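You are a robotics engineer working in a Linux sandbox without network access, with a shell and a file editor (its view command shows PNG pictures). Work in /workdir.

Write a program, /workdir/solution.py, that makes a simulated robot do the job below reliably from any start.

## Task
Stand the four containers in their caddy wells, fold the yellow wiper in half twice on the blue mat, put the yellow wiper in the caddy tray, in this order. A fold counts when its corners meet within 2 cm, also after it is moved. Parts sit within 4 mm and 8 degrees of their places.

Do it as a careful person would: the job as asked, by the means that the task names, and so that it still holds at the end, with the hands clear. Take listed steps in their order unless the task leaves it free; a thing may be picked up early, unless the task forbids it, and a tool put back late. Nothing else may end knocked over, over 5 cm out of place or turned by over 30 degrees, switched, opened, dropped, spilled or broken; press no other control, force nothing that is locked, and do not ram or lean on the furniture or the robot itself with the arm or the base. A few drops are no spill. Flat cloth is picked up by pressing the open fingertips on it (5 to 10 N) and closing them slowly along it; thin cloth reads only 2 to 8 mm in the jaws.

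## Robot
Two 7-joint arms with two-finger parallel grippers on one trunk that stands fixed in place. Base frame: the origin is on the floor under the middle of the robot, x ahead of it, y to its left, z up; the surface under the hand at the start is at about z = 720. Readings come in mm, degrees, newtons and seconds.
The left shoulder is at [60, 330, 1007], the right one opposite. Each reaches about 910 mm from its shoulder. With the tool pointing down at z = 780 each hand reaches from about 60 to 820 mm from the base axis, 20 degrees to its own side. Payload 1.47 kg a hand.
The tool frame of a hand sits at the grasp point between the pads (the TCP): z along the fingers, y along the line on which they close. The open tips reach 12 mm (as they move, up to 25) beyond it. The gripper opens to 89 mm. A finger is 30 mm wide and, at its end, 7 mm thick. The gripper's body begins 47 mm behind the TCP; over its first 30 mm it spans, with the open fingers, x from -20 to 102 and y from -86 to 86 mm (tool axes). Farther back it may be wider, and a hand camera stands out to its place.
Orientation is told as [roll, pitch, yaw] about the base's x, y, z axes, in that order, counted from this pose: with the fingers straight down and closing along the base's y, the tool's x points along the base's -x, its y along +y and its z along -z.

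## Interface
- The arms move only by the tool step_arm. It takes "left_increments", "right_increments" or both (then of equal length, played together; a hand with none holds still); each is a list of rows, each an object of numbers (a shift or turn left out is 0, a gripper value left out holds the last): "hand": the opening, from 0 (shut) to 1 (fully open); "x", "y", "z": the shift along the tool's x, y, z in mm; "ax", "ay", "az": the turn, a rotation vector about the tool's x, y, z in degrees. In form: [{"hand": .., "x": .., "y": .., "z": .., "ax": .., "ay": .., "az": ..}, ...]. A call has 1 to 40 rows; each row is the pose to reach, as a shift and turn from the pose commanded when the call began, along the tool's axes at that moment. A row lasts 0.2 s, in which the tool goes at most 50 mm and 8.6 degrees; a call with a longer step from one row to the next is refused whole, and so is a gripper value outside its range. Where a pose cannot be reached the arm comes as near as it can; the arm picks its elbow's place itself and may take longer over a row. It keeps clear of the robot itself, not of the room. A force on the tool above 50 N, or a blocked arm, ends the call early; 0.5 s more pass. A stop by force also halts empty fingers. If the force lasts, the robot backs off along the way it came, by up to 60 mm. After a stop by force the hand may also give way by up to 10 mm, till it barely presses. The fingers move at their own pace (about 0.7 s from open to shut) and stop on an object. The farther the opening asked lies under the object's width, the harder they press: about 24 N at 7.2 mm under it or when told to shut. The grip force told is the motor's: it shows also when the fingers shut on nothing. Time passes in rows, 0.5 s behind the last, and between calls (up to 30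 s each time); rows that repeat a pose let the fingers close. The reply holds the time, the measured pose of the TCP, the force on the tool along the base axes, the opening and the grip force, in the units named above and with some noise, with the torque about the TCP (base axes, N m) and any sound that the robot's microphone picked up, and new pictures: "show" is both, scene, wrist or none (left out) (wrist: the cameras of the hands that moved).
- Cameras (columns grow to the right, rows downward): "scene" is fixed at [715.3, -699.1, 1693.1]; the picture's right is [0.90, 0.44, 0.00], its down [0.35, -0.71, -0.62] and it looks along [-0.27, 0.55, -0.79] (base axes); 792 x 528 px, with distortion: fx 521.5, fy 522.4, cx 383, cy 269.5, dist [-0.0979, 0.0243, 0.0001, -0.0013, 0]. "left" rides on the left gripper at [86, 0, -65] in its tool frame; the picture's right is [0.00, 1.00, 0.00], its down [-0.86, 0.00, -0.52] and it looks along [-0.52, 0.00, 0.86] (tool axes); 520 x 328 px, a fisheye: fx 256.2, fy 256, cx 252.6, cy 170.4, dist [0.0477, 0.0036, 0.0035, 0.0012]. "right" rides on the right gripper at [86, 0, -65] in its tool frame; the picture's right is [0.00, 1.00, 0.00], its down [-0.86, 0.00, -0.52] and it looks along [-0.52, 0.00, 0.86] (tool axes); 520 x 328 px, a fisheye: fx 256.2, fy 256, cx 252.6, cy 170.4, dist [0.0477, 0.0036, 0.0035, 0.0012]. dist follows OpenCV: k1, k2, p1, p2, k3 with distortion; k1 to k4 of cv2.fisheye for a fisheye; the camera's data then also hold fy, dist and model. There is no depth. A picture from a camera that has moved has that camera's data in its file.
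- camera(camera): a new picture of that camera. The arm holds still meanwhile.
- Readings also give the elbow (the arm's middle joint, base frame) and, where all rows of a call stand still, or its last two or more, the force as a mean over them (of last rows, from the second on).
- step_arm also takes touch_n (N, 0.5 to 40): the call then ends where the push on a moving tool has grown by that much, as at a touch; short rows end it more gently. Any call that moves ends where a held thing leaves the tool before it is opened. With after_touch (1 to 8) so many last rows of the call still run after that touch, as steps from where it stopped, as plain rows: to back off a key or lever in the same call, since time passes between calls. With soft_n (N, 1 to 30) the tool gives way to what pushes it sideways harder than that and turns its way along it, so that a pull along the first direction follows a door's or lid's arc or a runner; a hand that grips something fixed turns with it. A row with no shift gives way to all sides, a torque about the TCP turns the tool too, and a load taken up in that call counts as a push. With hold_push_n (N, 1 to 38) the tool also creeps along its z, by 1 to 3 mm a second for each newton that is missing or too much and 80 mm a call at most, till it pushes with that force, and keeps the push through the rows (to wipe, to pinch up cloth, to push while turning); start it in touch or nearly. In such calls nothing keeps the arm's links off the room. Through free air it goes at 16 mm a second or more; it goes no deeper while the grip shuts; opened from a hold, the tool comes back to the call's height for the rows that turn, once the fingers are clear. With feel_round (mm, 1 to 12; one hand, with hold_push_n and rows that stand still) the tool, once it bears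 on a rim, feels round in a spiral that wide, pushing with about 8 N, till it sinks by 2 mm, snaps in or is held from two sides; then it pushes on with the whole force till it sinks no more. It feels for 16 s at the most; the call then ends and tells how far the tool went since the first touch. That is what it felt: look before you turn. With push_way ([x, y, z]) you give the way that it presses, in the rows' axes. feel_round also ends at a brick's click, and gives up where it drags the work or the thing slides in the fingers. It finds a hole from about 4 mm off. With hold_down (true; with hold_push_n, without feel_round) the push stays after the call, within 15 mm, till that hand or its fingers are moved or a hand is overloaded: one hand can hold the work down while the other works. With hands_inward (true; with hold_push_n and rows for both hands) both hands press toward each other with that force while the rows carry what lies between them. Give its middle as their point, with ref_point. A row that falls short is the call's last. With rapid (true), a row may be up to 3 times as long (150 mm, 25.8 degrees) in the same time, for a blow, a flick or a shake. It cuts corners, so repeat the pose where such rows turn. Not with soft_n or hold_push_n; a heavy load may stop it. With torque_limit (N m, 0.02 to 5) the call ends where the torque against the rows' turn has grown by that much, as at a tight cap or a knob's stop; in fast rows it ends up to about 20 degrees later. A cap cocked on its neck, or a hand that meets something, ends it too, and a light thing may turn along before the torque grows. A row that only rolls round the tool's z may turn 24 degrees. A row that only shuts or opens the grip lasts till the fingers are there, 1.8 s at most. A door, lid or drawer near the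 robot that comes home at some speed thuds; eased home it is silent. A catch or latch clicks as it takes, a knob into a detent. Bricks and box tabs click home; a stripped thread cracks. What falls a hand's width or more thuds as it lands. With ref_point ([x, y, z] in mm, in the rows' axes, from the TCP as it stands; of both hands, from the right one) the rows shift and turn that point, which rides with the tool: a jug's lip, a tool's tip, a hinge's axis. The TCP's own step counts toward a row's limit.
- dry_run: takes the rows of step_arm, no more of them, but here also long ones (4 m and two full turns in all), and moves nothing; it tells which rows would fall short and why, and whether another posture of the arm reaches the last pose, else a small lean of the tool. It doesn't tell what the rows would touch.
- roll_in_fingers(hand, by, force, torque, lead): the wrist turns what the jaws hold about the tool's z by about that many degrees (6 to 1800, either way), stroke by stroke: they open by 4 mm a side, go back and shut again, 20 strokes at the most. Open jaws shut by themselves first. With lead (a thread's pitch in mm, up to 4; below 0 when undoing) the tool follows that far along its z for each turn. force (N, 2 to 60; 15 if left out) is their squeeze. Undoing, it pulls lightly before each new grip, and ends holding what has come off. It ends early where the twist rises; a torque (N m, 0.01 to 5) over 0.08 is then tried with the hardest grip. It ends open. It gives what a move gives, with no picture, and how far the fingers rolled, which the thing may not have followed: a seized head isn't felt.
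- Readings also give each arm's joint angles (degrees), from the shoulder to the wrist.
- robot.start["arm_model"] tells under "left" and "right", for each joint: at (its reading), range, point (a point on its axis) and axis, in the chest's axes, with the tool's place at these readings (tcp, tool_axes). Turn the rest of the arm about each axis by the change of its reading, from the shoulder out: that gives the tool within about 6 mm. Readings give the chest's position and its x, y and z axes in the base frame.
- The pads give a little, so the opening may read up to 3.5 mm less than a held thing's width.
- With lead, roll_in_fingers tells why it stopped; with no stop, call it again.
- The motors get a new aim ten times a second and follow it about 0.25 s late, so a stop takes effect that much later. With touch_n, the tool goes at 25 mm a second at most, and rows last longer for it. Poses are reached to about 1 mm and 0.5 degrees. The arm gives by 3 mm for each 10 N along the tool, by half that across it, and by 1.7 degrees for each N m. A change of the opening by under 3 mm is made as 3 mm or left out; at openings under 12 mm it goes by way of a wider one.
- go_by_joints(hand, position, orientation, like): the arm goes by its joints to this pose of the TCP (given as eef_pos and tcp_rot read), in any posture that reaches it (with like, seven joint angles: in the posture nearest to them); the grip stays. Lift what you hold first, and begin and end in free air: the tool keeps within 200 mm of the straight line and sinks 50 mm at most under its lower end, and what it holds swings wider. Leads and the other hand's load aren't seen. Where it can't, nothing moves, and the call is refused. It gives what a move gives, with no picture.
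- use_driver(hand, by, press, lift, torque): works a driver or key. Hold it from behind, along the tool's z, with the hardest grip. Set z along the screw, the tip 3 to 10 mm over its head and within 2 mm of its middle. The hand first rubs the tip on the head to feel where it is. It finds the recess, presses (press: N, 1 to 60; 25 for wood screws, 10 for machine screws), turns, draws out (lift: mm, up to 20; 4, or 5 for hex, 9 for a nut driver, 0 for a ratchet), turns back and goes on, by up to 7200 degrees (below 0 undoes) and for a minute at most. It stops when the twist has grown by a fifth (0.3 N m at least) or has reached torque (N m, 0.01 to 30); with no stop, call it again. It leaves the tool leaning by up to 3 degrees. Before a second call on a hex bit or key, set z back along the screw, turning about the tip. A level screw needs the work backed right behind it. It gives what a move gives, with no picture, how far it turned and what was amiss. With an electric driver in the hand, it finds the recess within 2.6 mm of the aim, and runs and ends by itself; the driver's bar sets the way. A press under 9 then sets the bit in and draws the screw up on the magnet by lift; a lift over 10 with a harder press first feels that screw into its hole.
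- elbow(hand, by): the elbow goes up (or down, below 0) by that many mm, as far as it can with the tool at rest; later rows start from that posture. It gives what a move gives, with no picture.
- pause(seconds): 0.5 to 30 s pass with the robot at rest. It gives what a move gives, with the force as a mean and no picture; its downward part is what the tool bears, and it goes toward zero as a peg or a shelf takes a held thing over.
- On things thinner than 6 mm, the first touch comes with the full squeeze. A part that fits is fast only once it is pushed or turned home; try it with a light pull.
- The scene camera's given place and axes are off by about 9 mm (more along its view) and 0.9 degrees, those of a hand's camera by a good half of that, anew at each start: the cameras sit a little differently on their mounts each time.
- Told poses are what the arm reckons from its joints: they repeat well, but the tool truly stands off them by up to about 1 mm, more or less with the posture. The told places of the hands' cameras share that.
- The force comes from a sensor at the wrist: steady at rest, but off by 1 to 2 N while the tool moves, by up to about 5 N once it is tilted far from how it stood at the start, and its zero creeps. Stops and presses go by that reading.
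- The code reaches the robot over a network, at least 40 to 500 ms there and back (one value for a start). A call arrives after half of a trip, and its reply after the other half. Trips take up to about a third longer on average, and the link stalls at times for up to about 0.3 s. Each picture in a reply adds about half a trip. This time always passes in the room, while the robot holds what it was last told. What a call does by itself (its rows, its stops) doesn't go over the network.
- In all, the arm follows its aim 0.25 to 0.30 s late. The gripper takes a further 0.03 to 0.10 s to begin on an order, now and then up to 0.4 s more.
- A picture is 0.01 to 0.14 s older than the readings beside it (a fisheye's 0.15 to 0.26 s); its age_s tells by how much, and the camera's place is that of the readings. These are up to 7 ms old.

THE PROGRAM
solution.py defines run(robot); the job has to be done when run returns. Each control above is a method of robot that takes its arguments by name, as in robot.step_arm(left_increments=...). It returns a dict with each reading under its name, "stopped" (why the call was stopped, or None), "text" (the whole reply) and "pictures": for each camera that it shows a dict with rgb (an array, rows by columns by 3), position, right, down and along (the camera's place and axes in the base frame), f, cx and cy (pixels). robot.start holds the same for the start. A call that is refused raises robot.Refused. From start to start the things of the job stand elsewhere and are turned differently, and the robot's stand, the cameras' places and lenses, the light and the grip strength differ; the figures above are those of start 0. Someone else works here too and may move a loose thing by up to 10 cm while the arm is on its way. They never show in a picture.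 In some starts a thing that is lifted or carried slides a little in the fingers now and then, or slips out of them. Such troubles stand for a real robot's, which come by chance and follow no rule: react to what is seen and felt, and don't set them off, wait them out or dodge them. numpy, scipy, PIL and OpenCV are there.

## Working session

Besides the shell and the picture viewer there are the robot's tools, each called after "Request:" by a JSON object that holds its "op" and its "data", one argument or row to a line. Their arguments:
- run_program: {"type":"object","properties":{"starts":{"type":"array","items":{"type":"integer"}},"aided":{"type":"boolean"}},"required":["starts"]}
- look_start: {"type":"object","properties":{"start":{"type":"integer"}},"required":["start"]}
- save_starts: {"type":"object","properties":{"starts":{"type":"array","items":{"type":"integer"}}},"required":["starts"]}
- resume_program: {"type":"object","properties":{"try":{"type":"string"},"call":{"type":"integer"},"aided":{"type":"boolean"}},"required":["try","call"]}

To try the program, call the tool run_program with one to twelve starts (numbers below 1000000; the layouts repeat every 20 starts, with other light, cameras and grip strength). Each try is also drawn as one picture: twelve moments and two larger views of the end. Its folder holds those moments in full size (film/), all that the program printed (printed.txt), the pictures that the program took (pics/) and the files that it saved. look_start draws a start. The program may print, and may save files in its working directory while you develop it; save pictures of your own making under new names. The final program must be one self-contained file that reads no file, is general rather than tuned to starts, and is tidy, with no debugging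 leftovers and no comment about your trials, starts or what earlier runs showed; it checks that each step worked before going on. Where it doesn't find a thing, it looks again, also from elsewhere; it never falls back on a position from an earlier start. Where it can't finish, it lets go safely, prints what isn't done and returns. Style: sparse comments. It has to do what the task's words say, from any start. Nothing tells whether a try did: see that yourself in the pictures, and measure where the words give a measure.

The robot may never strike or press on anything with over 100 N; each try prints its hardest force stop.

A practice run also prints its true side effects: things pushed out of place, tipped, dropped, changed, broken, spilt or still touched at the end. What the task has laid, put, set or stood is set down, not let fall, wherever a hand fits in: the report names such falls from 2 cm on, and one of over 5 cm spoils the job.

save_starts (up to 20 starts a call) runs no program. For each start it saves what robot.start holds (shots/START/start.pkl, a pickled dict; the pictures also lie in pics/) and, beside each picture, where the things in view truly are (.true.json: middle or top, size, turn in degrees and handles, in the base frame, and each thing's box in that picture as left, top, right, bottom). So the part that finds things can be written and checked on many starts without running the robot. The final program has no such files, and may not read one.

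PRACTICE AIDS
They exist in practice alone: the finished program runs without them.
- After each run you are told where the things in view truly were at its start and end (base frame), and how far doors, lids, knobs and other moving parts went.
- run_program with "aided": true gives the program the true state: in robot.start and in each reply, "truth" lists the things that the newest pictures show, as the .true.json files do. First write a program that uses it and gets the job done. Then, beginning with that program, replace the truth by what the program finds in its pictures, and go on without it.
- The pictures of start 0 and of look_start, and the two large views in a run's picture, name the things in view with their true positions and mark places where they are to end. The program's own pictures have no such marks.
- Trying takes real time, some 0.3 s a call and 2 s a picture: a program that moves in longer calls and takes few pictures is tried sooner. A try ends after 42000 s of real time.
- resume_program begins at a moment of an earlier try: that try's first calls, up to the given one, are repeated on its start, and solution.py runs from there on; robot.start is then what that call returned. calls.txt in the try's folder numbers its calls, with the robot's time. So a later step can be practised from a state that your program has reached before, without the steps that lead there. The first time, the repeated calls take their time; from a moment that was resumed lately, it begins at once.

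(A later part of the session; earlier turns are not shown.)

```bash
cd /workdir; cat src/p2_vision.py
```

```text
# ---------------------------------------------------------------- seeing

MAT_COLOUR = np.array([100.0, 130.0, 166.0])
UP = np.array([0.0, 0.0, 1.0])

# bands and lid: (height, radius, colour) on the side and on top; well: its place from the tray's middle.
Container = namedtuple("Container", "name radius height grasp bands lid well rim_radius")
VIAL = Container("lens fluid vial", 11.5, 88, 81, ((16, 11.5, "warm"), (42, 11.5, "white"), (79, 11, "orange")),
                 (88, 11, "orange"), (139.5, 20.0), 13.7)
SWABS = Container("swab canister", 16.5, 106, 86, ((25, 15.7, "white"), (48, 15.7, "white"), (98, 16.5, "green")),
                  (106, 16.3, "green"), (139.5, -95.8), 18.0)
DUSTER = Container("duster can", 20.5, 125, 92,
                   ((20, 20.5, "red"), (52, 20.5, "white"), (93, 20.5, "red"), (116, 17.5, "dark")),
                   (125, 17.5, "grey"), (139.5, -35.9), 22.9)
RINSE = Container("rinse bottle", 25.5, 140, 96, ((18, 25.5, "white"), (85, 25.5, "white"), (110, 12.6, "blue")),
                  (117, 12.6, "blue"), (139.5, 81.7), 28.1)
CONTAINERS = (VIAL, SWABS, DUSTER, RINSE)
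WELL_TOP, TRAY_TOP, CADDY_FLOOR = 754.0, 741.3, 724.0
TRAY_HALF = np.array([101.4, 115.7])


def plane_grid(centre, half, step):
    """Points of a top view whose rows run along x and whose columns run along y."""
    hx, hy = np.broadcast_to(half, 2)
    xs, ys = np.arange(-hx, hx + 1e-6, step), np.arange(-hy, hy + 1e-6, step)
    return np.stack(np.meshgrid(xs, ys, indexing="ij"), -1) + centre


def turned(points, angle):
    return np.asarray(points) @ np.array([heading(angle), heading(angle + 90)])


def peak_offsets(profiles, offsets):
    """Place and height of each profile's peak, between the samples."""
    best = np.clip(profiles.argmax(1), 1, len(offsets) - 2)
    a, b, c = (profiles[np.arange(len(best)), best + k] for k in (-1, 0, 1))
    shift = np.clip((a - c) / np.minimum(2 * (a - 2 * b + c), -1e-9), -1, 1)
    return offsets[best] + shift * (offsets[1] - offsets[0]), b


def blueness(view):
    r, b = view.rgb[..., 0], view.rgb[..., 2]
    return cv2.GaussianBlur((b - r) / (b + r + 20), (0, 0), 1.0)


def white_balance(view):
    """The gains that give the bluest wide area of a picture the mat's hue."""
    lit = (view.rgb.min(-1) > 40) & (view.rgb.max(-1) < 252)
    blue = blueness(view)[lit]
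    gain = MAT_COLOUR / np.median(view.rgb[lit][blue > np.percentile(blue, 90) - 0.03], axis=0)
    return gain / gain[1]


def mat_colour(view):
    blue = blueness(view) > 0.17
    return np.median(view.rgb[blue], axis=0) if blue.sum() > 2000 else MAT_COLOUR


def colour_maps(view):
    """Which pixels have which colour, judged against the mat's own."""
    gain = MAT_COLOUR * [0.85, 0.96, 1.02] / mat_colour(view)
    gain = gain.mean() * (gain / gain.mean()) ** 0.7
    hsv = cv2.cvtColor(cv2.GaussianBlur(view.rgb * gain / 255, (0, 0), 0.7).astype(np.float32), cv2.COLOR_RGB2HSV)
    hue, sat, value = wrap(hsv[..., 0] - 150) + 150, hsv[..., 1], hsv[..., 2]
    mat_hue = cv2.cvtColor((mat_colour(view) * gain / 255).astype(np.float32)[None, None], cv2.COLOR_RGB2HSV)[0, 0, 0]
    maps = {"red": (hue < 11) & (sat > 0.35),
            "orange": (hue > 9) & (hue < np.where(view.picture["rgb"][..., 0] > 250, 44, 37)) & (sat > 0.26) & (value > 0.25),
            "warm": (hue < 37) & (sat > 0.15) | (value < 0.25),
            "green": (hue > 95) & (hue < 175) & (sat > 0.27) & (value > 0.15),
            "blue": (hue < 255) & ((hue > 205) & (sat > 0.63) | (hue > mat_hue + 8) & (sat > 0.25)),
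            "white": (sat < 0.33) & (value > 0.36),
            "grey": (sat < 0.3) & (value < 0.8),
            "dark": (sat < 0.45) & (value < 0.42),
            "yellow": (hue > 39) & (hue < 75) & (sat > 0.42) & (value > 0.15)}
    return {name: cv2.GaussianBlur(m.astype(np.float32), (0, 0), 1.0) for name, m in maps.items()}


def mat_edge_pixels(view, middle, turn, search):
    """Pixels on the mat's near and far edge, each with the sign of its side."""
    colour = mat_colour(view)
    chroma = cv2.GaussianBlur((view.rgb[..., 2] - view.rgb[..., 0]) / (colour[2] - colour[0]), (0, 0), 0.8)
    offsets = np.arange(-search, search + 0.1, 0.5)
    pixels, sides = [np.zeros((0, 2))], [np.zeros(0)]
    for side in (-1, 1):
        out = side * heading(turn)
        line = [middle, 0] + out * MAT_DEPTH / 2 + np.arange(-800, 800, 8)[:, None] * heading(turn + 90)
        line = line[view.sees(lift(line, MAT_Z), 14) & (norm(line - view.origin[:2]) < 1.7 * (view.origin[2] - MAT_Z))]
        if not len(line):
            continue
        across = lift(line[:, None] + offsets[:, None] * out, MAT_Z)
        where, _ = peak_offsets(-ndimage.gaussian_filter1d(view.sample(chroma, across), 3, order=1), offsets)
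        edge = line + where[:, None] * out
        inner, outer = (view.sample(chroma, lift(edge + d * out, MAT_Z)) for d in (-7, 7))
        good = (inner > 0.55) & (np.abs(outer) < 0.4 * inner) & (np.abs(where) < search - 1)
        pixels.append(view.project(lift(edge[good], MAT_Z)))
        sides.append(np.full(good.sum(), side))
    return np.concatenate(pixels), np.concatenate(sides)


def find_mat(views):
    """The x of the mat's middle, roughly."""
    grid = plane_grid([550, 0], (450, 600), 3.0)
    steps = 0
    for view in views:
        blue = view.sample(np.where(blueness(view) > 0.15, 2, 1).astype(np.float32), lift(grid, MAT_Z))
        steps = steps + ((blue[4:] - blue[:-4]) * (blue[4:] * blue[:-4] > 0.9)).sum(1)
    span = int(round(MAT_DEPTH / 3))
    score = ndimage.gaussian_filter1d(steps[:-span] - steps[span:], 2)
    return grid[score.argmax() + 2, 0, 0] + MAT_DEPTH / 2


def caddy_rims(caddy):
    """Points on the rims of the wells and the tray, with their normals; caddy is the tray's x, y and turn."""
    ring, along = heading(np.arange(0, 360, 12)).T, np.linspace(-0.85, 0.85, 20)
    points = [lift(c.well + ring * c.rim_radius, WELL_TOP) for c in CONTAINERS]
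    normals = [ring] * len(CONTAINERS)
    for out in heading(np.arange(0, 360, 90)).T:
        points.append(lift((out + along[:, None] * out[::-1]) * TRAY_HALF, TRAY_TOP))
        normals.append(np.tile(out, (len(along), 1)))
    points = np.concatenate(points)
    return lift(turned(points[:, :2], caddy[2]) + caddy[:2], points[:, 2]), turned(np.concatenate(normals), caddy[2])


def rim_pixels(view, caddy, search):
    """Which of the rim points show as a bright line nearby, and at which pixels."""
    points, normals = caddy_rims(caddy)
    offsets = np.arange(-search - 3, search + 3.1, 0.25)
    across = points[:, None] + offsets[:, None] * lift(normals, 0)[:, None]
    profiles = view.sample(np.log(view.rgb[..., 0] + 5), across)
    ridge = -ndimage.gaussian_filter1d(profiles, 5, order=2)
    where, strength = peak_offsets(ridge[:, 10:-10], offsets[10:-10])
    found = points + where[:, None] * lift(normals, 0)
    good = ((strength > 0.001) & (np.abs(where) < search) & view.sees(points, 8)
            & (np.abs(view.sample(blueness(view), found)) < 0.16) & (profiles.min(1) > 3.3))
    return good, view.project(found)


def rim_errors(view, caddy, good, pixels):
    points, normals = caddy_rims(caddy)
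    return ((view.on_plane(pixels, points[:, 2]) - points[:, :2]) * normals).sum(1)[good]


def fit_caddy(view, caddy, slack=1.2):
    """The caddy's pose near a guess, and the share of its rims that lie within the slack of where that pose has them."""
    for search in (slack + 2.8, slack + 1.3):
        good, pixels = rim_pixels(view, caddy, search)
        start = np.array(caddy, float)
        caddy = least_squares(lambda p: np.r_[(p - start) / 10, rim_errors(view, p, good, pixels)], start,
                              loss="soft_l1", f_scale=0.5).x
    return caddy, np.sum(np.abs(rim_errors(view, caddy, good, pixels)) < slack) / len(good)


def find_caddy(view, centre, half, slack=1.2):
    """Search for the rims around a plain tray; gives the best pose and its share of rims."""
    grid, size = plane_grid(centre, np.add(half, 190), 2.0), 95
    grey = np.log(view.rgb[..., 1] + 5)
    ridges = []
    for z in (WELL_TOP, TRAY_TOP):
        top = view.sample(grey, lift(grid, z))
        ridge = np.clip(top - cv2.medianBlur(top, 5), 0, 0.1)
        ridges.append(cv2.GaussianBlur(ridge * (view.sample(blueness(view), lift(grid, z)) < 0.16), (0, 0), 1.0))
    speckle = ndimage.uniform_filter(ridges[1], 70)[size:-size, size:-size]
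    guesses = []
    for turn in np.arange(-30, 31, 2.5):
        points, _ = caddy_rims(np.array([0, 0, turn]))
        score = -len(points) * speckle
        for ridge, z in zip(ridges, (WELL_TOP, TRAY_TOP)):
            pattern = np.zeros((2 * size + 1,) * 2, np.float32)
            cells = np.clip(np.round(points[points[:, 2] == z, :2] / 2).astype(int) + size, 0, 2 * size)
            pattern[cells[:, 0], cells[:, 1]] = 1
            score = score + cv2.matchTemplate(ridge, pattern, cv2.TM_CCORR)
        i, j = np.unravel_index(score.argmax(), score.shape)
        guesses.append((score.max(), *grid[i + size, j + size], turn))
    return max((fit_caddy(view, np.array(g[1:]), slack) for g in sorted(guesses)[-3:]), key=lambda fit: fit[1])


def calibrate(views, middle, caddy):
    """Fit both camera mounts so that the mat's edges and the caddy's rims agree in all views."""
    guess = np.r_[np.zeros(12), middle, 0.0, caddy]
    spread = np.tile([4.0, 4.0, 5.0, 0.5, 0.5, 0.5], 2)
    mount = {"left": slice(0, 6), "right": slice(6, 12)}
    for search, rim_search in ((22, 0), (9, 0), (5, 4), (5, 2.5)):
        edges = [(v, h, *mat_edge_pixels(v, guess[12], guess[13], search)) for h in HANDS for v in views[h]]
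        if rim_search == 4:
            guess[14:] = find_caddy(views["right"][0], guess[14:16], 20, 2.0)[0]
        rims = [(v, *rim_pixels(v, guess[14:], rim_search)) for v in views["right"] if rim_search]

        def errors(p):
            parts = [p[:12] / spread, (p[14:] - caddy) / 50]
            for view, hand, pixels, sides in edges:
                view.remount(p[mount[hand]])
                points = view.on_plane(pixels, MAT_Z)
                weight = 250 / norm(lift(points, MAT_Z) - view.origin)
                parts.append(((points - [p[12], 0]) @ heading(p[13]) - sides * MAT_DEPTH / 2) * weight)
            return np.concatenate(parts + [rim_errors(v, p[14:], good, uv) for v, good, uv in rims])

        guess = least_squares(errors, guess, loss="soft_l1", f_scale=0.7).x
        left_over = errors(guess)[15:]
    if len(left_over) < 300 or np.median(np.abs(left_over)) > 1.0 or fit_caddy(views["right"][0], guess[14:])[1] < 0.35:
        raise Trouble("the mat's edges and the caddy's rims are not clear")
    return {h: guess[mount[h]] for h in HANDS}, guess[12], guess[14:]


def facing(view, feet, axis):
    """For containers on these feet: unit vectors across the axis, toward the camera and sideways, and the distance."""
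    toward = view.origin - feet
    toward = toward - (toward @ axis)[:, None] * axis
    distance = np.maximum(norm(toward), 1e-3)
    toward = toward / distance[:, None]
    return toward[:, None], np.cross(axis, toward)[:, None], distance[:, None]


def colour_score(view, maps, container, feet, axis=UP):
    """How well the colours at each place are those of the container, from 0 to 1."""
    toward, sideways, distance = facing(view, feet, axis)
    around = np.radians([-45.0, 0.0, 45.0])[:, None]
    total = weight = 0
    for height, radius, colour in container.bands:
        points = (feet[:, None] + (height + 5 * around) * axis
                  + radius * (np.cos(around) * toward + np.sin(around) * sideways))
        open_to_view = np.clip((distance[:, 0] - radius) / (0.25 * norm(view.origin - points[:, 1])), 0.05, 1)
        share = open_to_view * (1 if colour in ("white", "warm", "dark") else 2)
        total, weight = total + share * view.sample(maps[colour], points).mean(1), weight + share
    if axis[2] > 0.5:
        height, radius, colour = container.lid
        around = np.radians([0.0, 90.0, 180.0, 270.0])[:, None]
        points = feet[:, None] + height * axis + 0.7 * radius * (np.cos(around) * toward + np.sin(around) * sideways)
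        share = 0.5 if colour == "grey" else 1.2
        total, weight = total + share * view.sample(maps[colour], points).mean(1), weight + share
    return total / weight


def outline_score(view, container, feet, axis=UP):
    """How sharply the picture changes across the outline that the container would have at each place."""
    toward, sideways, distance = facing(view, feet, axis)
    gap = 1.2 * norm(view.origin - feet.mean(0) - 60 * axis) / view.picture["f"]
    points, steps = [], []
    radius = container.bands[0][1]
    cosine = np.clip(radius / distance, 0, 1)[..., None]
    for side, height in itertools.product((-1, 1), np.linspace(8, 0.62 * container.height, 12)):
        out = cosine * toward + side * np.sqrt(1 - cosine ** 2) * sideways
        points.append(feet[:, None] + height * axis + radius * out)
        steps.append(out * gap)
    around = np.radians(np.arange(0, 360, 15))[:, None]
    out = np.cos(around) * toward + np.sin(around) * sideways
    points.append(feet[:, None] + container.lid[0] * axis + container.lid[1] * out)
    steps.append(out * gap)
    points, steps = np.concatenate(points, 1), np.concatenate(steps, 1)
    image = cv2.GaussianBlur(np.log(view.rgb + 15), (0, 0), 0.8)
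    change = norm(view.sample(image, points + steps) - view.sample(image, points - steps))
    return np.sqrt(change * view.sees(points, 4)).mean(1)


def best_point(grid, score):
    i, j = np.unravel_index(score.argmax(), score.shape)
    return np.array([peak_offsets(score[None, :, j], grid[:, j, 0])[0][0],
                     peak_offsets(score[None, i, :], grid[i, :, 1])[0][0]])


def find_upright(views, container, centre, half, z=MAT_Z):
    """Where the container stands, and how well its colours fit in the best view."""
    maps = [colour_maps(v) for v in views]
    grid = plane_grid(centre, half, 4.0)
    feet = lift(grid, z).reshape(-1, 3)
    score = sum(colour_score(v, m, container, feet) ** 3 for v, m in zip(views, maps))
    spot = best_point(grid, ndimage.gaussian_filter(score.reshape(grid.shape[:2]), 0.8))
    for half, step in ((8, 1.0), (1.5, 0.5)):
        grid = plane_grid(spot, half, step)
        feet = lift(grid, z).reshape(-1, 3)
        fits = [colour_score(v, m, container, feet) for v, m in zip(views, maps)]
        score = sum(outline_score(v, container, feet) * (fit.max() > 0.5) + 0.15 * fit for v, fit in zip(views, fits))
        spot = best_point(grid, score.reshape(grid.shape[:2]))
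    return spot, max(colour_score(v, m, container, lift([spot], z))[0] for v, m in zip(views, maps))


def find_lying(views, container, centre, half, z=MAT_Z):
    """The middle and heading (foot to top) of a container that lies on its side, and how well its colours fit."""
    maps = [colour_maps(v) for v in views]

    def search(grid, angles, outline, pivot=0.0):
        best = (-1.0,)
        for angle in angles:
            axis, middles = lift(heading(angle), 0), grid.reshape(-1, 2) - pivot * heading(angle)
            feet = lift(middles, z + container.radius) - axis * container.height / 2
            fits = [colour_score(v, m, container, feet, axis) for v, m in zip(views, maps)]
            score = sum(fit ** 3 + (2 * outline_score(v, container, feet, axis) if outline else 0)
                        for v, fit in zip(views, fits))
            k = score.argmax()
            best = max(best, (score[k], *middles[k], angle, max(fit[k] for fit in fits)))
        return np.array(best[1:3]), best[3], best[4]

    middle, angle, _ = search(plane_grid(centre, half, 8.0), np.arange(0, 360, 12), False)
    # Anything pale beside the cap has the colour of a white body, so the outline decides which way it points.
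    cap = container.bands[-1][0] - container.height / 2
    middle, angle, _ = search(plane_grid(middle + cap * heading(angle), 45, 3.0), np.arange(0, 360, 6), True, cap)
    middle, angle, _ = search(plane_grid(middle, 12, 2.0), angle + np.arange(-6, 7, 2), True)
    if container is VIAL:
        # Its glass has the hue of its cap, but is darker.
        ends = lift(middle + np.outer([-34, 34], heading(angle)), z + container.radius)
        foot, top = views[0].sample(cv2.GaussianBlur(views[0].rgb[..., 0] - views[0].rgb[..., 2], (0, 0), 2), ends)
        angle = (angle + 180 * (foot > top)) % 360
    return search(plane_grid(middle, 8, 1.0), angle + np.arange(-2, 2.1), True)


# ---------------------------------------------------------------- seeing the wiper

CLOTH = 296.0
Corner = namedtuple("Corner", "tip legs quality")


def is_cloth(view, points, palest):
    """A mask of the points of a grid at which the wiper's yellow shows."""
    r, g, b = cv2.split(view.sample(view.rgb, points))
    warm = np.minimum(r, g)
    mask = ((warm - b) / (warm + b + 20) > palest) & (g > 0.68 * r)
    return cv2.morphologyEx(mask.astype(np.uint8), cv2.MORPH_OPEN, np.ones((3, 3), np.uint8))


class Outline:
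    """The wiper's outline on the mat, as points 1 mm apart that run counterclockwise."""

    def __init__(self, view, centre, near_edge, z=MAT_Z + 2, palest=0.2):
        grid = plane_grid(centre, (260, 420), 1.0)
        mask = is_cloth(view, lift(grid, z), palest) & (grid[..., 0] > near_edge - 25)
        contours = cv2.findContours(mask, cv2.RETR_EXTERNAL, cv2.CHAIN_APPROX_NONE)[0]
        contour = max(contours, key=cv2.contourArea, default=None)
        if contour is None or cv2.contourArea(contour) < 1500:
            raise Trouble("the wiper is not in view")
        self.origin = grid[0, 0]
        self.shade = cv2.GaussianBlur(np.log(view.sample(view.rgb[..., :2].min(-1), lift(grid, z)) + 10), (0, 0), 1.5)
        self.mask = cv2.drawContours(np.zeros_like(mask), [contour], 0, 1, -1)
        self.middle, self.depth = grid[self.mask > 0].mean(0), ndimage.distance_transform_edt(self.mask)
        line = ndimage.gaussian_filter1d(contour[:, 0, ::-1].astype(float), 1.5, axis=0, mode="wrap") + self.origin
        if cv2.contourArea(line.astype(np.float32), True) < 0:
            line = line[::-1]
        length = np.r_[0, np.cumsum(norm(np.diff(line, axis=0)))]
        self.points = np.stack([np.interp(np.arange(length[-1]), length, c) for c in line.T], -1)
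        self.view, self.z = view, z

    def shown(self, points, border):
        return self.view.sees(lift(points, self.z), border)

    def at(self, image, points):
        return ndimage.map_coordinates(image, np.moveaxis(points - self.origin, -1, 0), order=1)

    def corners(self):
        """Tips of the outline, rated by how much they look like a bare corner of the cloth."""
        points, count = self.points, len(self.points)
        ahead, behind = np.roll(points, -22, 0) - points, np.roll(points, 22, 0) - points
        opening = (bearing(behind.T) - bearing(ahead.T)) % 360
        found = []
        for i in np.flatnonzero((opening == ndimage.minimum_filter1d(opening, 31, mode="wrap")) & (opening < 135)):
            legs, anchors, bent = [], [], 0
            for way in (1, -1):
                leg = points[(i + way * np.arange(6, 36)) % count]
                _, spread, axes = np.linalg.svd(leg - leg.mean(0), full_matrices=False)
                legs.append(axes[0] * np.sign(axes[0] @ (leg[-1] - leg[0])))
                anchors.append(leg.mean(0))
                bent = max(bent, spread[1] / np.sqrt(len(leg)))
            legs = np.array(legs)
            angle = (bearing(legs[1]) - bearing(legs[0])) % 360
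            if not 25 < angle < 150:
                continue
            tip = anchors[0] + legs[0] * np.linalg.solve((legs * [[1], [-1]]).T, anchors[1] - anchors[0])[0]
            blunt = norm(tip - points[i])
            patch = self.at(self.shade, tip + plane_grid([22, 22], 16, 2.0) @ legs)
            flaws = np.array([(angle - 90) / 22, bent / 1.2, max(blunt - 2.5, 0) / 4, patch.std() / 0.12])
            found.append(Corner(tip if blunt < 8 else points[i], legs, 1 / (1 + flaws @ flaws)))
        return sorted(found, key=lambda corner: -corner.quality)

    def tips(self, direction):
        """The outermost tips on either side, of corners that point this way."""
        return self.points[(self.points @ heading(direction + np.array([-30, 30]))).argmax(0)]

    def is_plain(self, tip, direction):
        """Whether the cloth near a tip is free of the shadow and the bulges that a corner turned in under it makes."""
        inside = plane_grid([36, 36], 18, 2.0).reshape(-1, 2)
        inside = tip + turned(inside[inside.sum(1) < 88], direction + 135)
        shade = self.at(self.shade, np.vstack([inside[0], inside[self.shown(inside, 9)]]))
        ahead, behind = np.roll(self.points, -10, 0) - self.points, self.points - np.roll(self.points, 10, 0)
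        bends, left = wrap(bearing(ahead.T) - bearing(behind.T)), (self.points - tip) @ heading(direction + 90) > 0
        near = (np.abs(norm(self.points - tip) - 55) < 31) & self.shown(self.points, 22)
        waves = sum(np.ptp(np.r_[0, bends[near & side]]) for side in (left, ~left))
        note("  PLAIN", np.ptp(shade), waves)  #D
        return np.ptp(shade) < 0.24 and waves < 50

    def rectangle(self):
        """The middle, turn (within 45 degrees) and size of the rectangle that the outline's straight parts lie on."""
        points = self.points
        normals = bearing((np.roll(points, -8, 0) - np.roll(points, 8, 0)).T) - 90
        turn = np.degrees(np.angle(np.exp(4j * np.radians(normals)).sum())) / 4
        for width in (6.0, 3.0, 2.0):
            weights = np.exp(-(wrap(normals - turn, 90) / width) ** 2) + 1e-9
            turn += np.average(wrap(normals - turn, 90), weights=weights)
        local = turned(points - self.middle, -turn)
        middle = self.middle + turned((np.percentile(local, 8, 0) + np.percentile(local, 92, 0)) / 2, turn)
        reach = np.array([np.median(self.extent(middle, turn + a, np.linspace(-50, 50, 11))) for a in (0, 90, 180, 270)])
        note("  rect", middle, turn, reach[:2] + reach[2:])  #D
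        return middle + turned((reach[:2] - reach[2:]) / 2, turn), turn, reach[:2] + reach[2:]

    def extent(self, start, direction, offsets):
        """How far the wiper reaches in a direction, along lines at these offsets to its left."""
        steps = np.arange(0, 330, 0.5)
        lines = start + np.asarray(offsets)[:, None, None] * heading(direction + 90) + steps[:, None] * heading(direction)
        inside = self.at(self.mask.astype(np.float32), lines) > 0.5
        return np.where(inside.any(1), steps[-1] - steps[inside[:, ::-1].argmax(1)], 0)
```

```bash
cd /workdir; sed -n 1,290p src/p3_bench.py
```

```text
# ---------------------------------------------------------------- the bench

TRAVEL_Z = 900.0
CONTAINER_TRIES = 12
# The levels at which a container's foot may be carried.
OVER_MAT, OVER_WELLS = MAT_Z + np.array([18, 62, 160]), WELL_TOP + np.array([34, 142])


def hand_boxes(opening, load=None):
    """The hand and its load as boxes in the tool frame (lower and upper corners, y mirrored)."""
    gap = opening / 2
    boxes = [[(-15, gap, -12), (15, gap + 12, 25)], [(-17, gap, -47), (17, gap + 34, -12)],
             [(-20, 0, -150), (20, 86, -47)], [(20, 0, -110), (102, 35, -47)], [(-55, 0, -260), (50, 50, -58)]]
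    if load:
        boxes.append([(-0.85 * load.radius, 0, -20), (0.85 * load.radius, load.radius, load.grasp)])
    return np.array(boxes, float)


def container_points(container, foot, axis=UP):
    """Points all over a container."""
    side = unit(np.cross(axis, [0.0, 1.0, 0.0] if axis[2] > 0.5 else UP))
    ring = heading(np.arange(0, 360, 36)).T @ np.array([side, np.cross(axis, side)])
    body = 90 if container is RINSE else container.height
    rings = [(h, container.radius) for h in np.linspace(10, body, 5)] + [(container.height, 2.0), container.lid[:2]]
    return np.concatenate([foot + h * axis + r * ring for h, r in rings])


class Bench:
    """What is known of the work place, and the looks that tell it."""

    def __init__(self, robot):
        self.robot = robot
        self.arms = Arms(robot)
        self.mounts = {h: np.zeros(6) for h in HANDS}
        self.gains = {h: np.ones(3) for h in HANDS}
        self.middle = self.ends = None
        self.caddy = None
        self.standing = {}
        self.lying = {}
        self.seated = set()
        self.heap = np.zeros((0, 2))

    def look(self, hand):
        reply = self.robot.camera(camera=hand)
        keep(hand, reply, self.mounts[hand])  #D
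        return View(reply["pictures"][hand], self.mounts[hand], self.gains[hand])

    def look_from(self, poses, rise=True):
        if rise:
            self.arms.rise(poses, TRAVEL_Z)
        self.arms.move(poses, rest=2, opening=JAW_SPAN, speed=240)
        return {hand: self.look(hand) for hand in poses}

    def well(self, container):
        return self.caddy[:2] + turned(container.well, self.caddy[2])

    def survey(self, shift):
        """Calibrate the hand cameras and find the mat, the caddy and the things on the mat."""
        self.arms.park(HANDS)
        middle = 470 + shift
        for _ in range(2):
            over = middle
            first = self.look_from({h: view_pose([over + 50, 320 * SIDE[h]], 380, 180) for h in HANDS})
            self.gains = {h: white_balance(View(v.picture, self.mounts[h], 1.0)) for h, v in first.items()}
            first = {h: View(v.picture, self.mounts[h], self.gains[h]) for h, v in first.items()}
            middle = find_mat(first.values())
            if abs(middle - over) < 55:
                break
        caddy, share = find_caddy(first["right"], [middle - 40, -320], (120, 220), 2.8)
        if share < 0.45:
            raise Trouble("the caddy was not found")
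        views = {h: [first[h]] for h in HANDS}
        for yaw in (90, 270):
            side = heading(yaw)
            seen = self.look_from({"left": view_pose([middle - 20, 300] - 40 * side, 340, yaw),
                                   "right": view_pose(caddy[:2] + [70, 0] - 25 * side, 260, yaw, 15)})
            for hand in HANDS:
                views[hand].append(seen[hand])
        self.mounts, self.middle, self.caddy = calibrate(views, middle, caddy)
        note("survey", {h: g.round(2).tolist() for h, g in self.gains.items()}, self.mounts, self.middle, self.caddy)  #D
        self.note_containers(views["left"] + views["right"][:1], CONTAINERS, [self.middle, 250], (215, 450))
        self.note_mat([views["left"][0], views["right"][0]])

    def check_caddy(self, view):
        """Follow the caddy if it has been moved; tells whether it shows."""
        caddy, share = near = fit_caddy(view, self.caddy)
        note("  caddy", caddy - self.caddy, share)  #D
        if share < 0.25:
            caddy, share = find_caddy(view, self.caddy[:2], 130)
        if share >= 0.3 and norm(caddy[:2] - self.caddy[:2]) + 2.5 * abs(caddy[2] - self.caddy[2]) > 2:
            self.caddy = caddy
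        return share >= 0.3 or near[1] > 0.11

    def look_at_caddy(self, spot=(0, 10), yaw=270):
        view = self.look_from({"right": view_pose(self.caddy[:2] + turned(spot, self.caddy[2]), 370, yaw, 15)})["right"]
        self.check_caddy(view)
        return view

    def note_containers(self, views, containers, centre, half, least=0.6):
        found = []
        for container in containers:
            spot, fit = find_upright(views, container, centre, half)
            note("  see", container.name, spot, round(fit, 2), off(container, spot))  #D
            if fit > least:
                self.standing[container] = spot
                self.lying.pop(container, None)
                found.append(container)
        return found

    def note_lying(self, view, container, centre, half, least=0.75):
        middle, angle, fit = find_lying([view], container, centre, half)
        note("  lying?", container.name, middle, angle, round(fit, 2), off(container, middle))  #D
        if fit > least:
            self.lying[container] = middle, angle
        return fit > least

    def note_mat(self, views):
        """Where the mat ends, and where the wiper covers it."""
        grid = plane_grid([self.middle, 0], (204, 900), 12.0)
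        blue = np.any([v.sample(blueness(v), lift(grid, MAT_Z)) > 0.12 for v in views], 0)
        self.ends = np.percentile(grid[0, blue.mean(0) >= blue.mean(), 1], [0, 100])
        covered = sum(v.sample(colour_maps(v)["yellow"], lift(grid, MAT_Z + 15)) for v in views) > 0.6
        self.heap = grid[ndimage.binary_opening(covered, np.ones((2, 2))) & self.on_mat(grid, 0)]

    def obstacles(self, but=None):
        """Points on everything that stands on the mat."""
        found = [lift(self.heap, MAT_Z + 53), caddy_rims(self.caddy)[0]]
        found += [container_points(c, lift(spot, MAT_Z)) for c, spot in self.standing.items() if c is not but]
        found += [container_points(c, lift(self.well(c), CADDY_FLOOR)) for c in self.seated if c is not but]
        for container, (middle, angle) in self.lying.items():
            if container is not but:
                foot = lift(middle - heading(angle) * container.height / 2, self.ground(middle) + container.radius)
                found.append(container_points(container, foot, lift(heading(angle), 0)))
        return np.concatenate(found)

    def in_tray(self, spot, margin=0.0):
        return np.all(np.abs(turned(spot - self.caddy[:2], -self.caddy[2])) < TRAY_HALF - margin, -1)

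    def ground(self, spot):
        return CADDY_FLOOR if self.in_tray(spot) else MAT_Z

    def clearance(self, poses, opening, obstacles, load=None):
        """The gap that the hand keeps at each pose; a gap along the tool counts threefold."""
        poses = np.array(poses, float)
        axes = Rotation.from_euler("xyz", poses[:, :2:-1], degrees=True).as_matrix() * [-1, 1, -1]
        near = obstacles[norm(obstacles[:, None, :2] - poses[::4, :2]).min(1) < 260]
        local = (near - poses[:, None, :3]) @ axes
        local[..., 1] = np.abs(local[..., 1])
        least = np.full(len(poses), 100.0)
        for low, high in hand_boxes(opening, load):
            least = np.minimum(least, norm((local - np.clip(local, low, high)) * [1, 1, 3]).min(1, initial=100))
            corners = np.array(list(itertools.product((low[0], high[0]), (-high[1], high[1]), (low[2], high[2]))))
            corners = corners @ axes.transpose(0, 2, 1) + poses[:, None, :3]
            least = np.minimum(least, (self.far_limit(corners[..., 2]) - corners[..., 0]).min(1))
        return least

    def far_limit(self, z):
        """What stands behind the mat leans away from it."""
        return self.middle + MAT_DEPTH / 2 + 8 + 0.33 * (z - MAT_Z)

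    def on_mat(self, spot, margin):
        return np.all(np.abs(spot - [self.middle, self.ends.mean()]) + margin < [MAT_DEPTH / 2, np.ptp(self.ends) / 2 - 20], -1)


class Containers:
    """Stands the containers in their wells; what only the left hand reaches is first set down for the right."""

    def __init__(self, bench):
        self.bench, self.arms = bench, bench.arms
        self.gripped, self.slid = None, 0
        self.tries = dict.fromkeys(CONTAINERS, 0)
        self.lost = {c for c in CONTAINERS if c not in bench.standing}

    @staticmethod
    def opening(container):
        return min(2 * container.radius + 24, JAW_SPAN)

    def best_grasp(self, hand, container, spot, prefer):
        """The pose and clearance of the best grasp at a spot, or None where the hand does not reach."""
        poses = [Pose(*spot, MAT_Z + container.grasp, yaw) for yaw in np.arange(0, 360, 10.0)]
        poses = [p for p in poses if reachable(hand, p, turn=140) and reachable(hand, p._replace(z=TRAVEL_Z))]
        if not poses:
            return None
        gaps = self.bench.clearance(poses, self.opening(container), self.bench.obstacles(container))
        best = np.argmax(np.minimum(gaps, 22) - 0.02 * np.abs(wrap(np.array([p.yaw for p in poses]) - prefer)))
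        return poses[best], gaps[best]

    def choose_hand(self, container):
        """The right hand where it has a good grasp, else the hand with the better one."""
        spot = self.bench.standing[container]
        grasps = {h: self.best_grasp(h, container, spot, 270 if h == "right" else 180) for h in HANDS}
        options = [(min(g[1], 10) + (h == "right"), h) for h, g in grasps.items() if g]
        return max(options, default=(-100, "left"))

    def urgency(self, container):
        """Those that can be grasped come first, and of them the ones that stand in the way of the others."""
        ease = 5.5
        if container in self.bench.standing:
            ease = min(self.choose_hand(container)[0], 6) - self.bench.standing[container][1] / 2000
        return ease - self.tries[container] // 2

    def view_of(self, spot, yaw):
        """A view from beside a spot, by a hand that gets there."""
        options = [(h, view_pose(spot - 80 * heading(a), 330, a)) for a in (yaw, 180, 240, 120) for h in HANDS]
        hand, pose = max(options, key=lambda o: min(reach_margin(*o), 30, 150 - abs(wrist_turn(*o))) + 5 * (o[1].yaw == yaw)
                         + SIDE[o[0]] * spot[1] / 1000)
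        self.arms.park([OTHER[hand]])
        return self.bench.look_from({hand: within_reach(hand, pose)})[hand]

    def search(self, container):
        """Look for a container from more and more places, and from nearer by at whatever resembles it."""
        bench = self.bench
        last = bench.standing.pop(container, bench.lying.pop(container, [(0, 300)])[0])
        yaws = np.roll([180, 250, 110], self.tries[container] // 2)
        for yaw, y in itertools.product(yaws, sorted((300, 60, -300, 500, -150), key=lambda y: abs(y - last[1]))):
            view = self.view_of(np.array([bench.middle - 40, y]), yaw)
            if self.is_seated(view, container):
                bench.seated.add(container)
                return
            first = find_upright([view], container, [bench.middle + 30, y], (250, 400))
            spot, fit = max(first, find_lying([view], container, [bench.middle + 30, y], (240, 330))[::2], key=lambda f: f[1])
            if fit > 0.5:
                nearer = self.view_of(spot, 235 if yaw == 180 else 180)
                foot, fit = find_upright([nearer], container, spot, 110)
                views_agree = fit + first[1] > 1.35 and norm(foot - first[0]) < 12
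                if (not views_agree and bench.note_lying(nearer, container, spot, 110, max(0.75, fit + 0.1))
                        or bench.note_containers([view, nearer], [container], spot, 130)):
                    return
        raise Trouble(f"the {container.name} was not found")

    def is_seated(self, view, container):
        well = self.bench.well(container)
        spot, fit = find_upright([view], container._replace(bands=container.bands[1:]), well, 12, CADDY_FLOOR)
        note("  seated?", container.name, spot - well, round(fit, 2))  #D
        return fit > 0.6 and norm(spot - well) < 9

    def aim(self, hand, container):
        """Bring the open hand over the container, looking again on the way; gives the grasp."""
        bench, arms = self.bench, self.arms
        arms.park([OTHER[hand]])
        arms.rise([hand], TRAVEL_Z)
        for _ in range(4):
            known = bench.standing[container]
            prefer = (270 if hand == "right" else 180) + (0, -60, 40, -110)[self.tries[container] % 4]
            plan = self.best_grasp(hand, container, known, prefer)
            if not plan:
                break
            grasp = plan[0]
            arms.rise([hand], TRAVEL_Z)
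            arms.go({hand: grasp._replace(z=TRAVEL_Z)}, opening=JAW_SPAN, rest=2, speed=240)
            view = bench.look(hand)
            for other, spot in list(bench.standing.items()):
                if other is not container and norm(spot - known) < 220:
                    bench.note_containers([view], [other], spot, 110, least=0.85)
            spot, fit = find_upright([view], container, known, 120)
            note("  over", container.name, spot, round(fit, 2), off(container, spot))  #D
            if fit < (0.35 if norm(spot - known) < 8 else 0.6):
                break
            bench.standing[container] = spot
            if norm(spot - known) > 12:
                continue
            grasp = grasp._replace(x=spot[0], y=spot[1])
            gap = bench.clearance([grasp], self.opening(container), bench.obstacles(container))[0]
            if gap < min(4, plan[1] - 3):
                continue
            arms.go({hand: grasp._replace(z=MAT_Z + container.height + 30)}, opening=self.opening(container), rest=2)
            near = bench.look(hand)
            spot, fit = find_upright([near], container, grasp[:2], 16)
            note("  near", container.name, spot, round(fit, 2), off(container, spot), "yaw", grasp.yaw, "gap", gap)  #D
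            if norm(spot - grasp[:2]) < (8 if fit > 0.6 else 4) and fit > 0.35:
                bench.standing[container] = spot
                return grasp._replace(x=spot[0], y=spot[1])
        raise Trouble(f"the {container.name} is not where it was seen")

    def holds(self, hand, container):
        return abs(self.arms.width(hand) - 2 * container.radius + 2) < 4.5

    def bands(self, hand, container):
        """The colours down the near side of the held container, 1 mm apart."""
        position, axes = self.arms.frame(hand)
        ring = container.radius * heading(np.arange(-30, 31, 10)).T
        depths = np.arange(container.height) + container.grasp - container.height
        view = self.bench.look(hand)
        return np.log(view.sample(view.rgb, position + np.array([lift(ring, d) for d in depths]) @ axes.T).mean(1) + 15)

    def sag(self, hand, container):
        """How far the container has slid down in the fingers since they took it."""
        now, count = self.bands(hand, container), container.height - 50
```

```bash
cd /workdir; sed -n 291,548p src/p3_bench.py
```

```text
        changes = [now[shift:shift + count] - self.gripped[:count] for shift in range(46)]
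        sag = np.argmin([np.abs(change - change.mean(0)).mean() for change in changes])
        note("  sag", sag)  #D
        return sag

    def pick(self, hand, container):
        grasp = self.aim(hand, container)
        self.arms.go({hand: grasp._replace(z=self.arms.pose(hand).z)})
        if self.arms.move({hand: grasp}, speed=25, touch_n=5):
            raise Trouble(f"the hand met something over the {container.name}")
        self.arms.grip([hand], 2 * container.radius - 9)
        note("  grip", hand, self.arms.width(hand), self.arms.read(hand, "gripper_force"), self.arms.read(hand, "force"))  #D
        if not self.holds(hand, container):
            raise Trouble(f"the {container.name} is not in the fingers")
        self.gripped, self.slid = self.bands(hand, container), 0

    def route(self, hand, container, goal, heights):
        """The lowest and shortest clear way to a pose over the goal, as poses to pass."""
        start, obstacles = self.arms.pose(hand), self.bench.obstacles(container)
        load = container._replace(grasp=container.grasp + self.slid)
        yaws = np.array([start.yaw, wound(hand, goal).yaw])
        ends = np.array([start[:2], goal[:2]])
        vias = plane_grid([self.bench.middle, ends[:, 1].mean()], (180, 300), 30.0).reshape(-1, 2)
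        vias = np.vstack([ends.mean(0), vias[np.argsort(norm(vias - ends[0]) + norm(vias - ends[1]))[:120]]])
        for levels in sorted(itertools.combinations_with_replacement(heights + load.grasp, 2), key=max):
            first, last = (Pose(*p, z, yaw) for p, z, yaw in zip(ends, levels, yaws))
            if not (reachable(hand, first, 4) and reachable(hand, last, 4)):
                continue
            tight = self.bench.clearance([first, last], 2 * container.radius, obstacles, load).min()
            for via, turn in itertools.product(vias, (0.5, 1, 0)):
                corners = first, Pose(*via, last.z, first.yaw + turn * (last.yaw - first.yaw)), last
                poses = np.vstack([np.linspace(a, b, 16) for a, b in zip(corners, corners[1:])])
                if reachable(hand, corners[1], 4) and self.bench.clearance(
                        poses, 2 * container.radius, obstacles, load).min() > np.clip(tight - 2, 3, 14):
                    return corners
        raise Trouble(f"there is no clear way for the {container.name}")

    def carry(self, hand, container, goal, heights):
        way = self.route(hand, container, goal, heights)
        note("  route", np.round(way).tolist())  #D
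        for pose, speed in zip(way, (80, 160, 160)):
            self.arms.go({hand: pose}, speed=speed)
            self.bench.standing[container] = np.array(pose[:2])
            if not self.holds(hand, container) or pose is way[0] and self.sag(hand, container) > self.slid + 12:
                raise Trouble(f"the {container.name} slipped")
        self.slid = self.sag(hand, container)

    def free_spot(self, hand, container):
        """A clear place on the mat, near the hand, where the right hand can take the container."""
        bench, here = self.bench, np.array(self.arms.pose(hand)[:2])
        obstacles = bench.obstacles(container)
        spots = plane_grid([bench.middle, 0], (165, 330), 15.0).reshape(-1, 2)
        room = norm(spots[:, None] - obstacles[:, :2]).min(1) - container.radius
        room[bench.in_tray(spots)] = 0
        cost = norm(spots - here) + 0.5 * spots[:, 1] + 8 * np.maximum(70 - room, 0)
        for k in np.argsort(cost):
            taken = self.best_grasp("right", container, spots[k], 270) if room[k] > 20 else None
            if taken and taken[1] > 15 and reach_margin("right", taken[0]._replace(z=TRAVEL_Z)) > 30:
                put = self.best_grasp(hand, container, spots[k], self.arms.pose(hand).yaw)
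                if put and put[1] > 15:
                    return put[0]
        raise Trouble("there is no free place on the mat")

    def let_go(self, hand, container):
        self.arms.grip([hand], self.opening(container) - 8)
        self.arms.rise([hand], TRAVEL_Z, speed=150)

    def set_down(self, hand, container, heights):
        goal = self.free_spot(hand, container)
        self.carry(hand, container, goal, heights)
        if self.arms.pose(hand).z > goal.z + self.slid + 50:
            self.arms.move({hand: goal._replace(z=goal.z + self.slid + 45)}, speed=100)
        self.arms.feel_down(hand, goal.z - 8, 3)
        note("  set", bool(self.arms.state["stopped"]), self.arms.pose(hand).z - goal.z, self.arms.read(hand, "force"))  #D
        self.let_go(hand, container)

    def seat_pose(self, container):
        bench = self.bench
        poses = [Pose(*bench.well(container), CADDY_FLOOR + container.grasp, bench.caddy[2] + yaw) for yaw in (270, 90)]
        gaps = bench.clearance(poses, self.opening(container) - 8, bench.obstacles(container))
        return poses[int(gaps[0] < min(gaps[1], 8))]

    def insert(self, container):
        """Lower the held container into its well; tells whether it went down to the floor."""
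        arms = self.arms
        for _ in range(3):
            caddy, seat = self.bench.caddy, self.seat_pose(container)
            self.carry("right", container, seat, OVER_WELLS)
            if self.slid > 4:
                return False
            arms.go({"right": seat._replace(z=seat.z + 55)}, speed=100, rest=2)
            if not self.bench.check_caddy(self.bench.look("right")):
                return False
            if self.bench.caddy is caddy:
                break
        arms.feel_down("right", seat.z + 36, 3, 25)
        arms.move({"right": seat._replace(z=arms.pose("right").z)})
        arms.move({"right": seat._replace(z=seat.z - 5)}, speed=14, touch_n=4)
        note("  down", bool(arms.state["stopped"]), np.array(arms.pose("right")) - seat, arms.read("right", "force"))  #D
        for radius in (4, 8, None):
            if not self.holds("right", container):
                raise Trouble(f"the {container.name} slipped")
            short = arms.pose("right").z - seat.z
            if short < 14 or short - self.sag("right", container) < 14:
                return True
            if radius:
                arms.send({"right": [{"z": 0.0}] * 2}, hold_push_n=8, feel_round=radius)
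                note("  feel", np.array(arms.pose("right")) - seat, arms.state["text"][-300:])  #D
        return False

    def raising(self, container, middle, angle):
        """Poses that take a lying container with a slanted hand, turn it upright and set it down."""
        ground = self.bench.ground(middle)
        length = min(0.57 * container.height, 62) + 31 - container.radius
        take = Pose(*(middle + heading(angle) * (length - container.height / 2)), ground + 31, angle, 45)
        high = take._replace(z=ground + length + 30)
        return [take, high, high._replace(pitch=0), high._replace(pitch=-45), take._replace(z=ground + length, pitch=-45)]

    def can_raise(self, hand, container, middle, angle):
        bench, poses = self.bench, self.raising(container, middle, angle)
        return (not bench.in_tray(middle, -60) and bench.on_mat(np.array(poses[0][:2]), 45)
                and all(reachable(hand, p, 30, 125) for p in poses + [poses[0]._replace(z=TRAVEL_Z)])
                and bench.clearance(poses, JAW_SPAN, bench.obstacles(container)).min() > 15)

    def look_at_lying(self, container):
        """The hand that reaches the lying container, and its grasp from above after a look from there."""
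        bench = self.bench
        for _ in range(3):
            middle, angle = bench.lying[container]
            options = [(h, within_reach(h, Pose(*middle, bench.ground(middle) + 28, angle + turn), 178))
                       for h in HANDS for turn in (0, 180)]
            options = [(h, p._replace(z=p.z + 0.4 * norm(p[4:]))) for h, p in options if reachable(h, p, 0) and norm(p[4:]) < 17]
            if not options:
                break
            gaps = bench.clearance([p for _, p in options], self.opening(container), bench.obstacles(container))
            ease = [0.02 * reach_margin(h, p) - abs(p.roll) - 0.3 * abs(p.pitch) for h, p in options]
            hand, grasp = options[np.argmax(np.minimum(gaps, 15) + ease)]
            self.arms.park([OTHER[hand]])
            view = bench.look_from({hand: within_reach(hand, grasp._replace(z=TRAVEL_Z))})[hand]
            if not bench.note_lying(view, container, middle, 120):
                break
            seen, heads = bench.lying[container]
            if norm(seen - middle) < 15 and abs(wrap(heads - angle)) < 15:
                return hand, Pose(*(grasp[:2] + seen - middle), grasp.z, grasp.yaw + wrap(heads - angle), *grasp[4:])
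        raise Trouble(f"the {container.name} cannot be taken where it lies")

    def take_lying(self, hand, container, grasp):
        self.arms.go({hand: within_reach(hand, grasp._replace(z=TRAVEL_Z))}, opening=self.opening(container))
        self.arms.go({hand: grasp._replace(z=grasp.z + 70)}, speed=120)
        self.arms.feel_down(hand, grasp.z, 5, 25)
        self.arms.grip([hand], 2 * container.radius - 9)
        if not self.holds(hand, container):
            raise Trouble(f"the {container.name} is not in the fingers")

    def lay_for_raising(self, hand, container, grasp):
        """Move a lying container to where a slanted hand has room for it."""
        bench = self.bench
        middle, angle = bench.lying[container]
        spots = plane_grid([bench.middle, 0], (150, 510), 30.0).reshape(-1, 2)
        spots = spots[norm(spots[:, None] - bench.obstacles(container)[:, :2]).min(1) > 95]
        for spot, heads in itertools.product(spots[np.argsort(norm(spots - middle))], (90, 270, 135, 225, 180)):
            goal = Pose(*spot, grasp.z + MAT_Z - bench.ground(middle), grasp.yaw + heads - angle, *grasp[4:])
            if (reachable(hand, goal) and reachable(hand, goal._replace(z=TRAVEL_Z), 25)
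                    and self.can_raise(hand, container, spot, heads)):
                break
        else:
            raise Trouble(f"there is no room to stand the {container.name} up")
        self.take_lying(hand, container, grasp)
        for pose in (self.arms.pose(hand)._replace(z=TRAVEL_Z), goal._replace(z=TRAVEL_Z), goal._replace(z=goal.z + 25)):
            self.arms.go({hand: within_reach(hand, pose, 170)}, speed=130)
        self.arms.feel_down(hand, goal.z - 3, 3)
        self.let_go(hand, container)
        bench.lying[container] = spot, heads

    def stand_up(self, container):
        bench, arms = self.bench, self.arms
        for _ in range(3):
            hand, grasp = self.look_at_lying(container)
            hands = [h for h in (hand, *HANDS) if self.can_raise(h, container, *bench.lying[container])]
            if hands:
                break
            self.lay_for_raising(hand, container, grasp)
        else:
            raise Trouble(f"the {container.name} cannot be stood up")
        hand = hands[0]
        take, *turn, put = self.raising(container, *bench.lying[container])
        arms.park([OTHER[hand]])
        self.take_lying(hand, container, take)
        for pose in turn:
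            arms.go({hand: pose}, speed=80)
        arms.feel_down(hand, put.z - 10, 3)
        arms.grip([hand], self.opening(container))
        arms.move({hand: Pose(*(put[:2] - 60 * heading(put.yaw)), put.z + 60, *put[3:])}, speed=80)
        arms.park([hand])
        del bench.lying[container]
        bench.standing[container] = put[:2] + (31 - container.radius) * heading(put.yaw)

    def stand(self, container):
        bench = self.bench
        if self.choose_hand(container)[1] == "left":
            self.pick("left", container)
            self.set_down("left", container, OVER_MAT)
        self.pick("right", container)
        if not self.insert(container):
            self.set_down("right", container, OVER_WELLS)
            bench.look_at_caddy()
            raise Trouble(f"the {container.name} did not go into its well")
        self.let_go("right", container)
        bench.standing.pop(container)
        bench.seated.add(container)

    def confirm(self):
        """Look at the wells, from a second side too where a container does not show."""
        bench = self.bench
        doubtful = set(bench.seated)
        for spot, yaw in (((0, 10), 270), ((20, -40), 90), ((190, 0), 180)):
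            view = bench.look_at_caddy(spot, yaw)
            doubtful = {c for c in doubtful if not self.is_seated(view, c)}
            if not doubtful:
                break
        bench.seated -= doubtful

    def empty_hands(self):
        """Set down what a hand still holds, where it is, and come clear."""
        arms = self.arms
        for hand in HANDS:
            if arms.width(hand) > 15 and arms.read(hand, "gripper_force") > 5:
                arms.feel_down(hand, MAT_Z + 28, 3, 25)
            arms.grip([hand], min(arms.width(hand) + 18, JAW_SPAN))
        arms.rise(HANDS, TRAVEL_Z, speed=100)

    def run(self):
        bench, tries = self.bench, self.tries
        while True:
            left = [c for c in CONTAINERS if c not in bench.seated and tries[c] < CONTAINER_TRIES]
            if not left:
                self.confirm()
                self.lost = {c for c in CONTAINERS if c not in bench.seated and tries[c] < CONTAINER_TRIES}
                if not self.lost:
                    return
                continue
            container = left[0]
            try:
                for container in [c for c in left if c in self.lost]:
                    self.search(container)
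                    self.lost.remove(container)
                container = max(left, key=self.urgency)
                note("STAND", container.name, self.arms.state["t"])  #D
                if container in bench.lying:
                    self.stand_up(container)
                if container in bench.standing:
                    self.stand(container)
                tries[container] += 1
            except Trouble as trouble:
                note("TROUBLE", str(trouble)[:90], np.array(self.arms.pose("left")), np.array(self.arms.pose("right")), self.arms.state["t"])  #D
                tries[container] += 1
                self.lost.update(left if tries[container] % 3 == 0 else [container])
                self.empty_hands()
```

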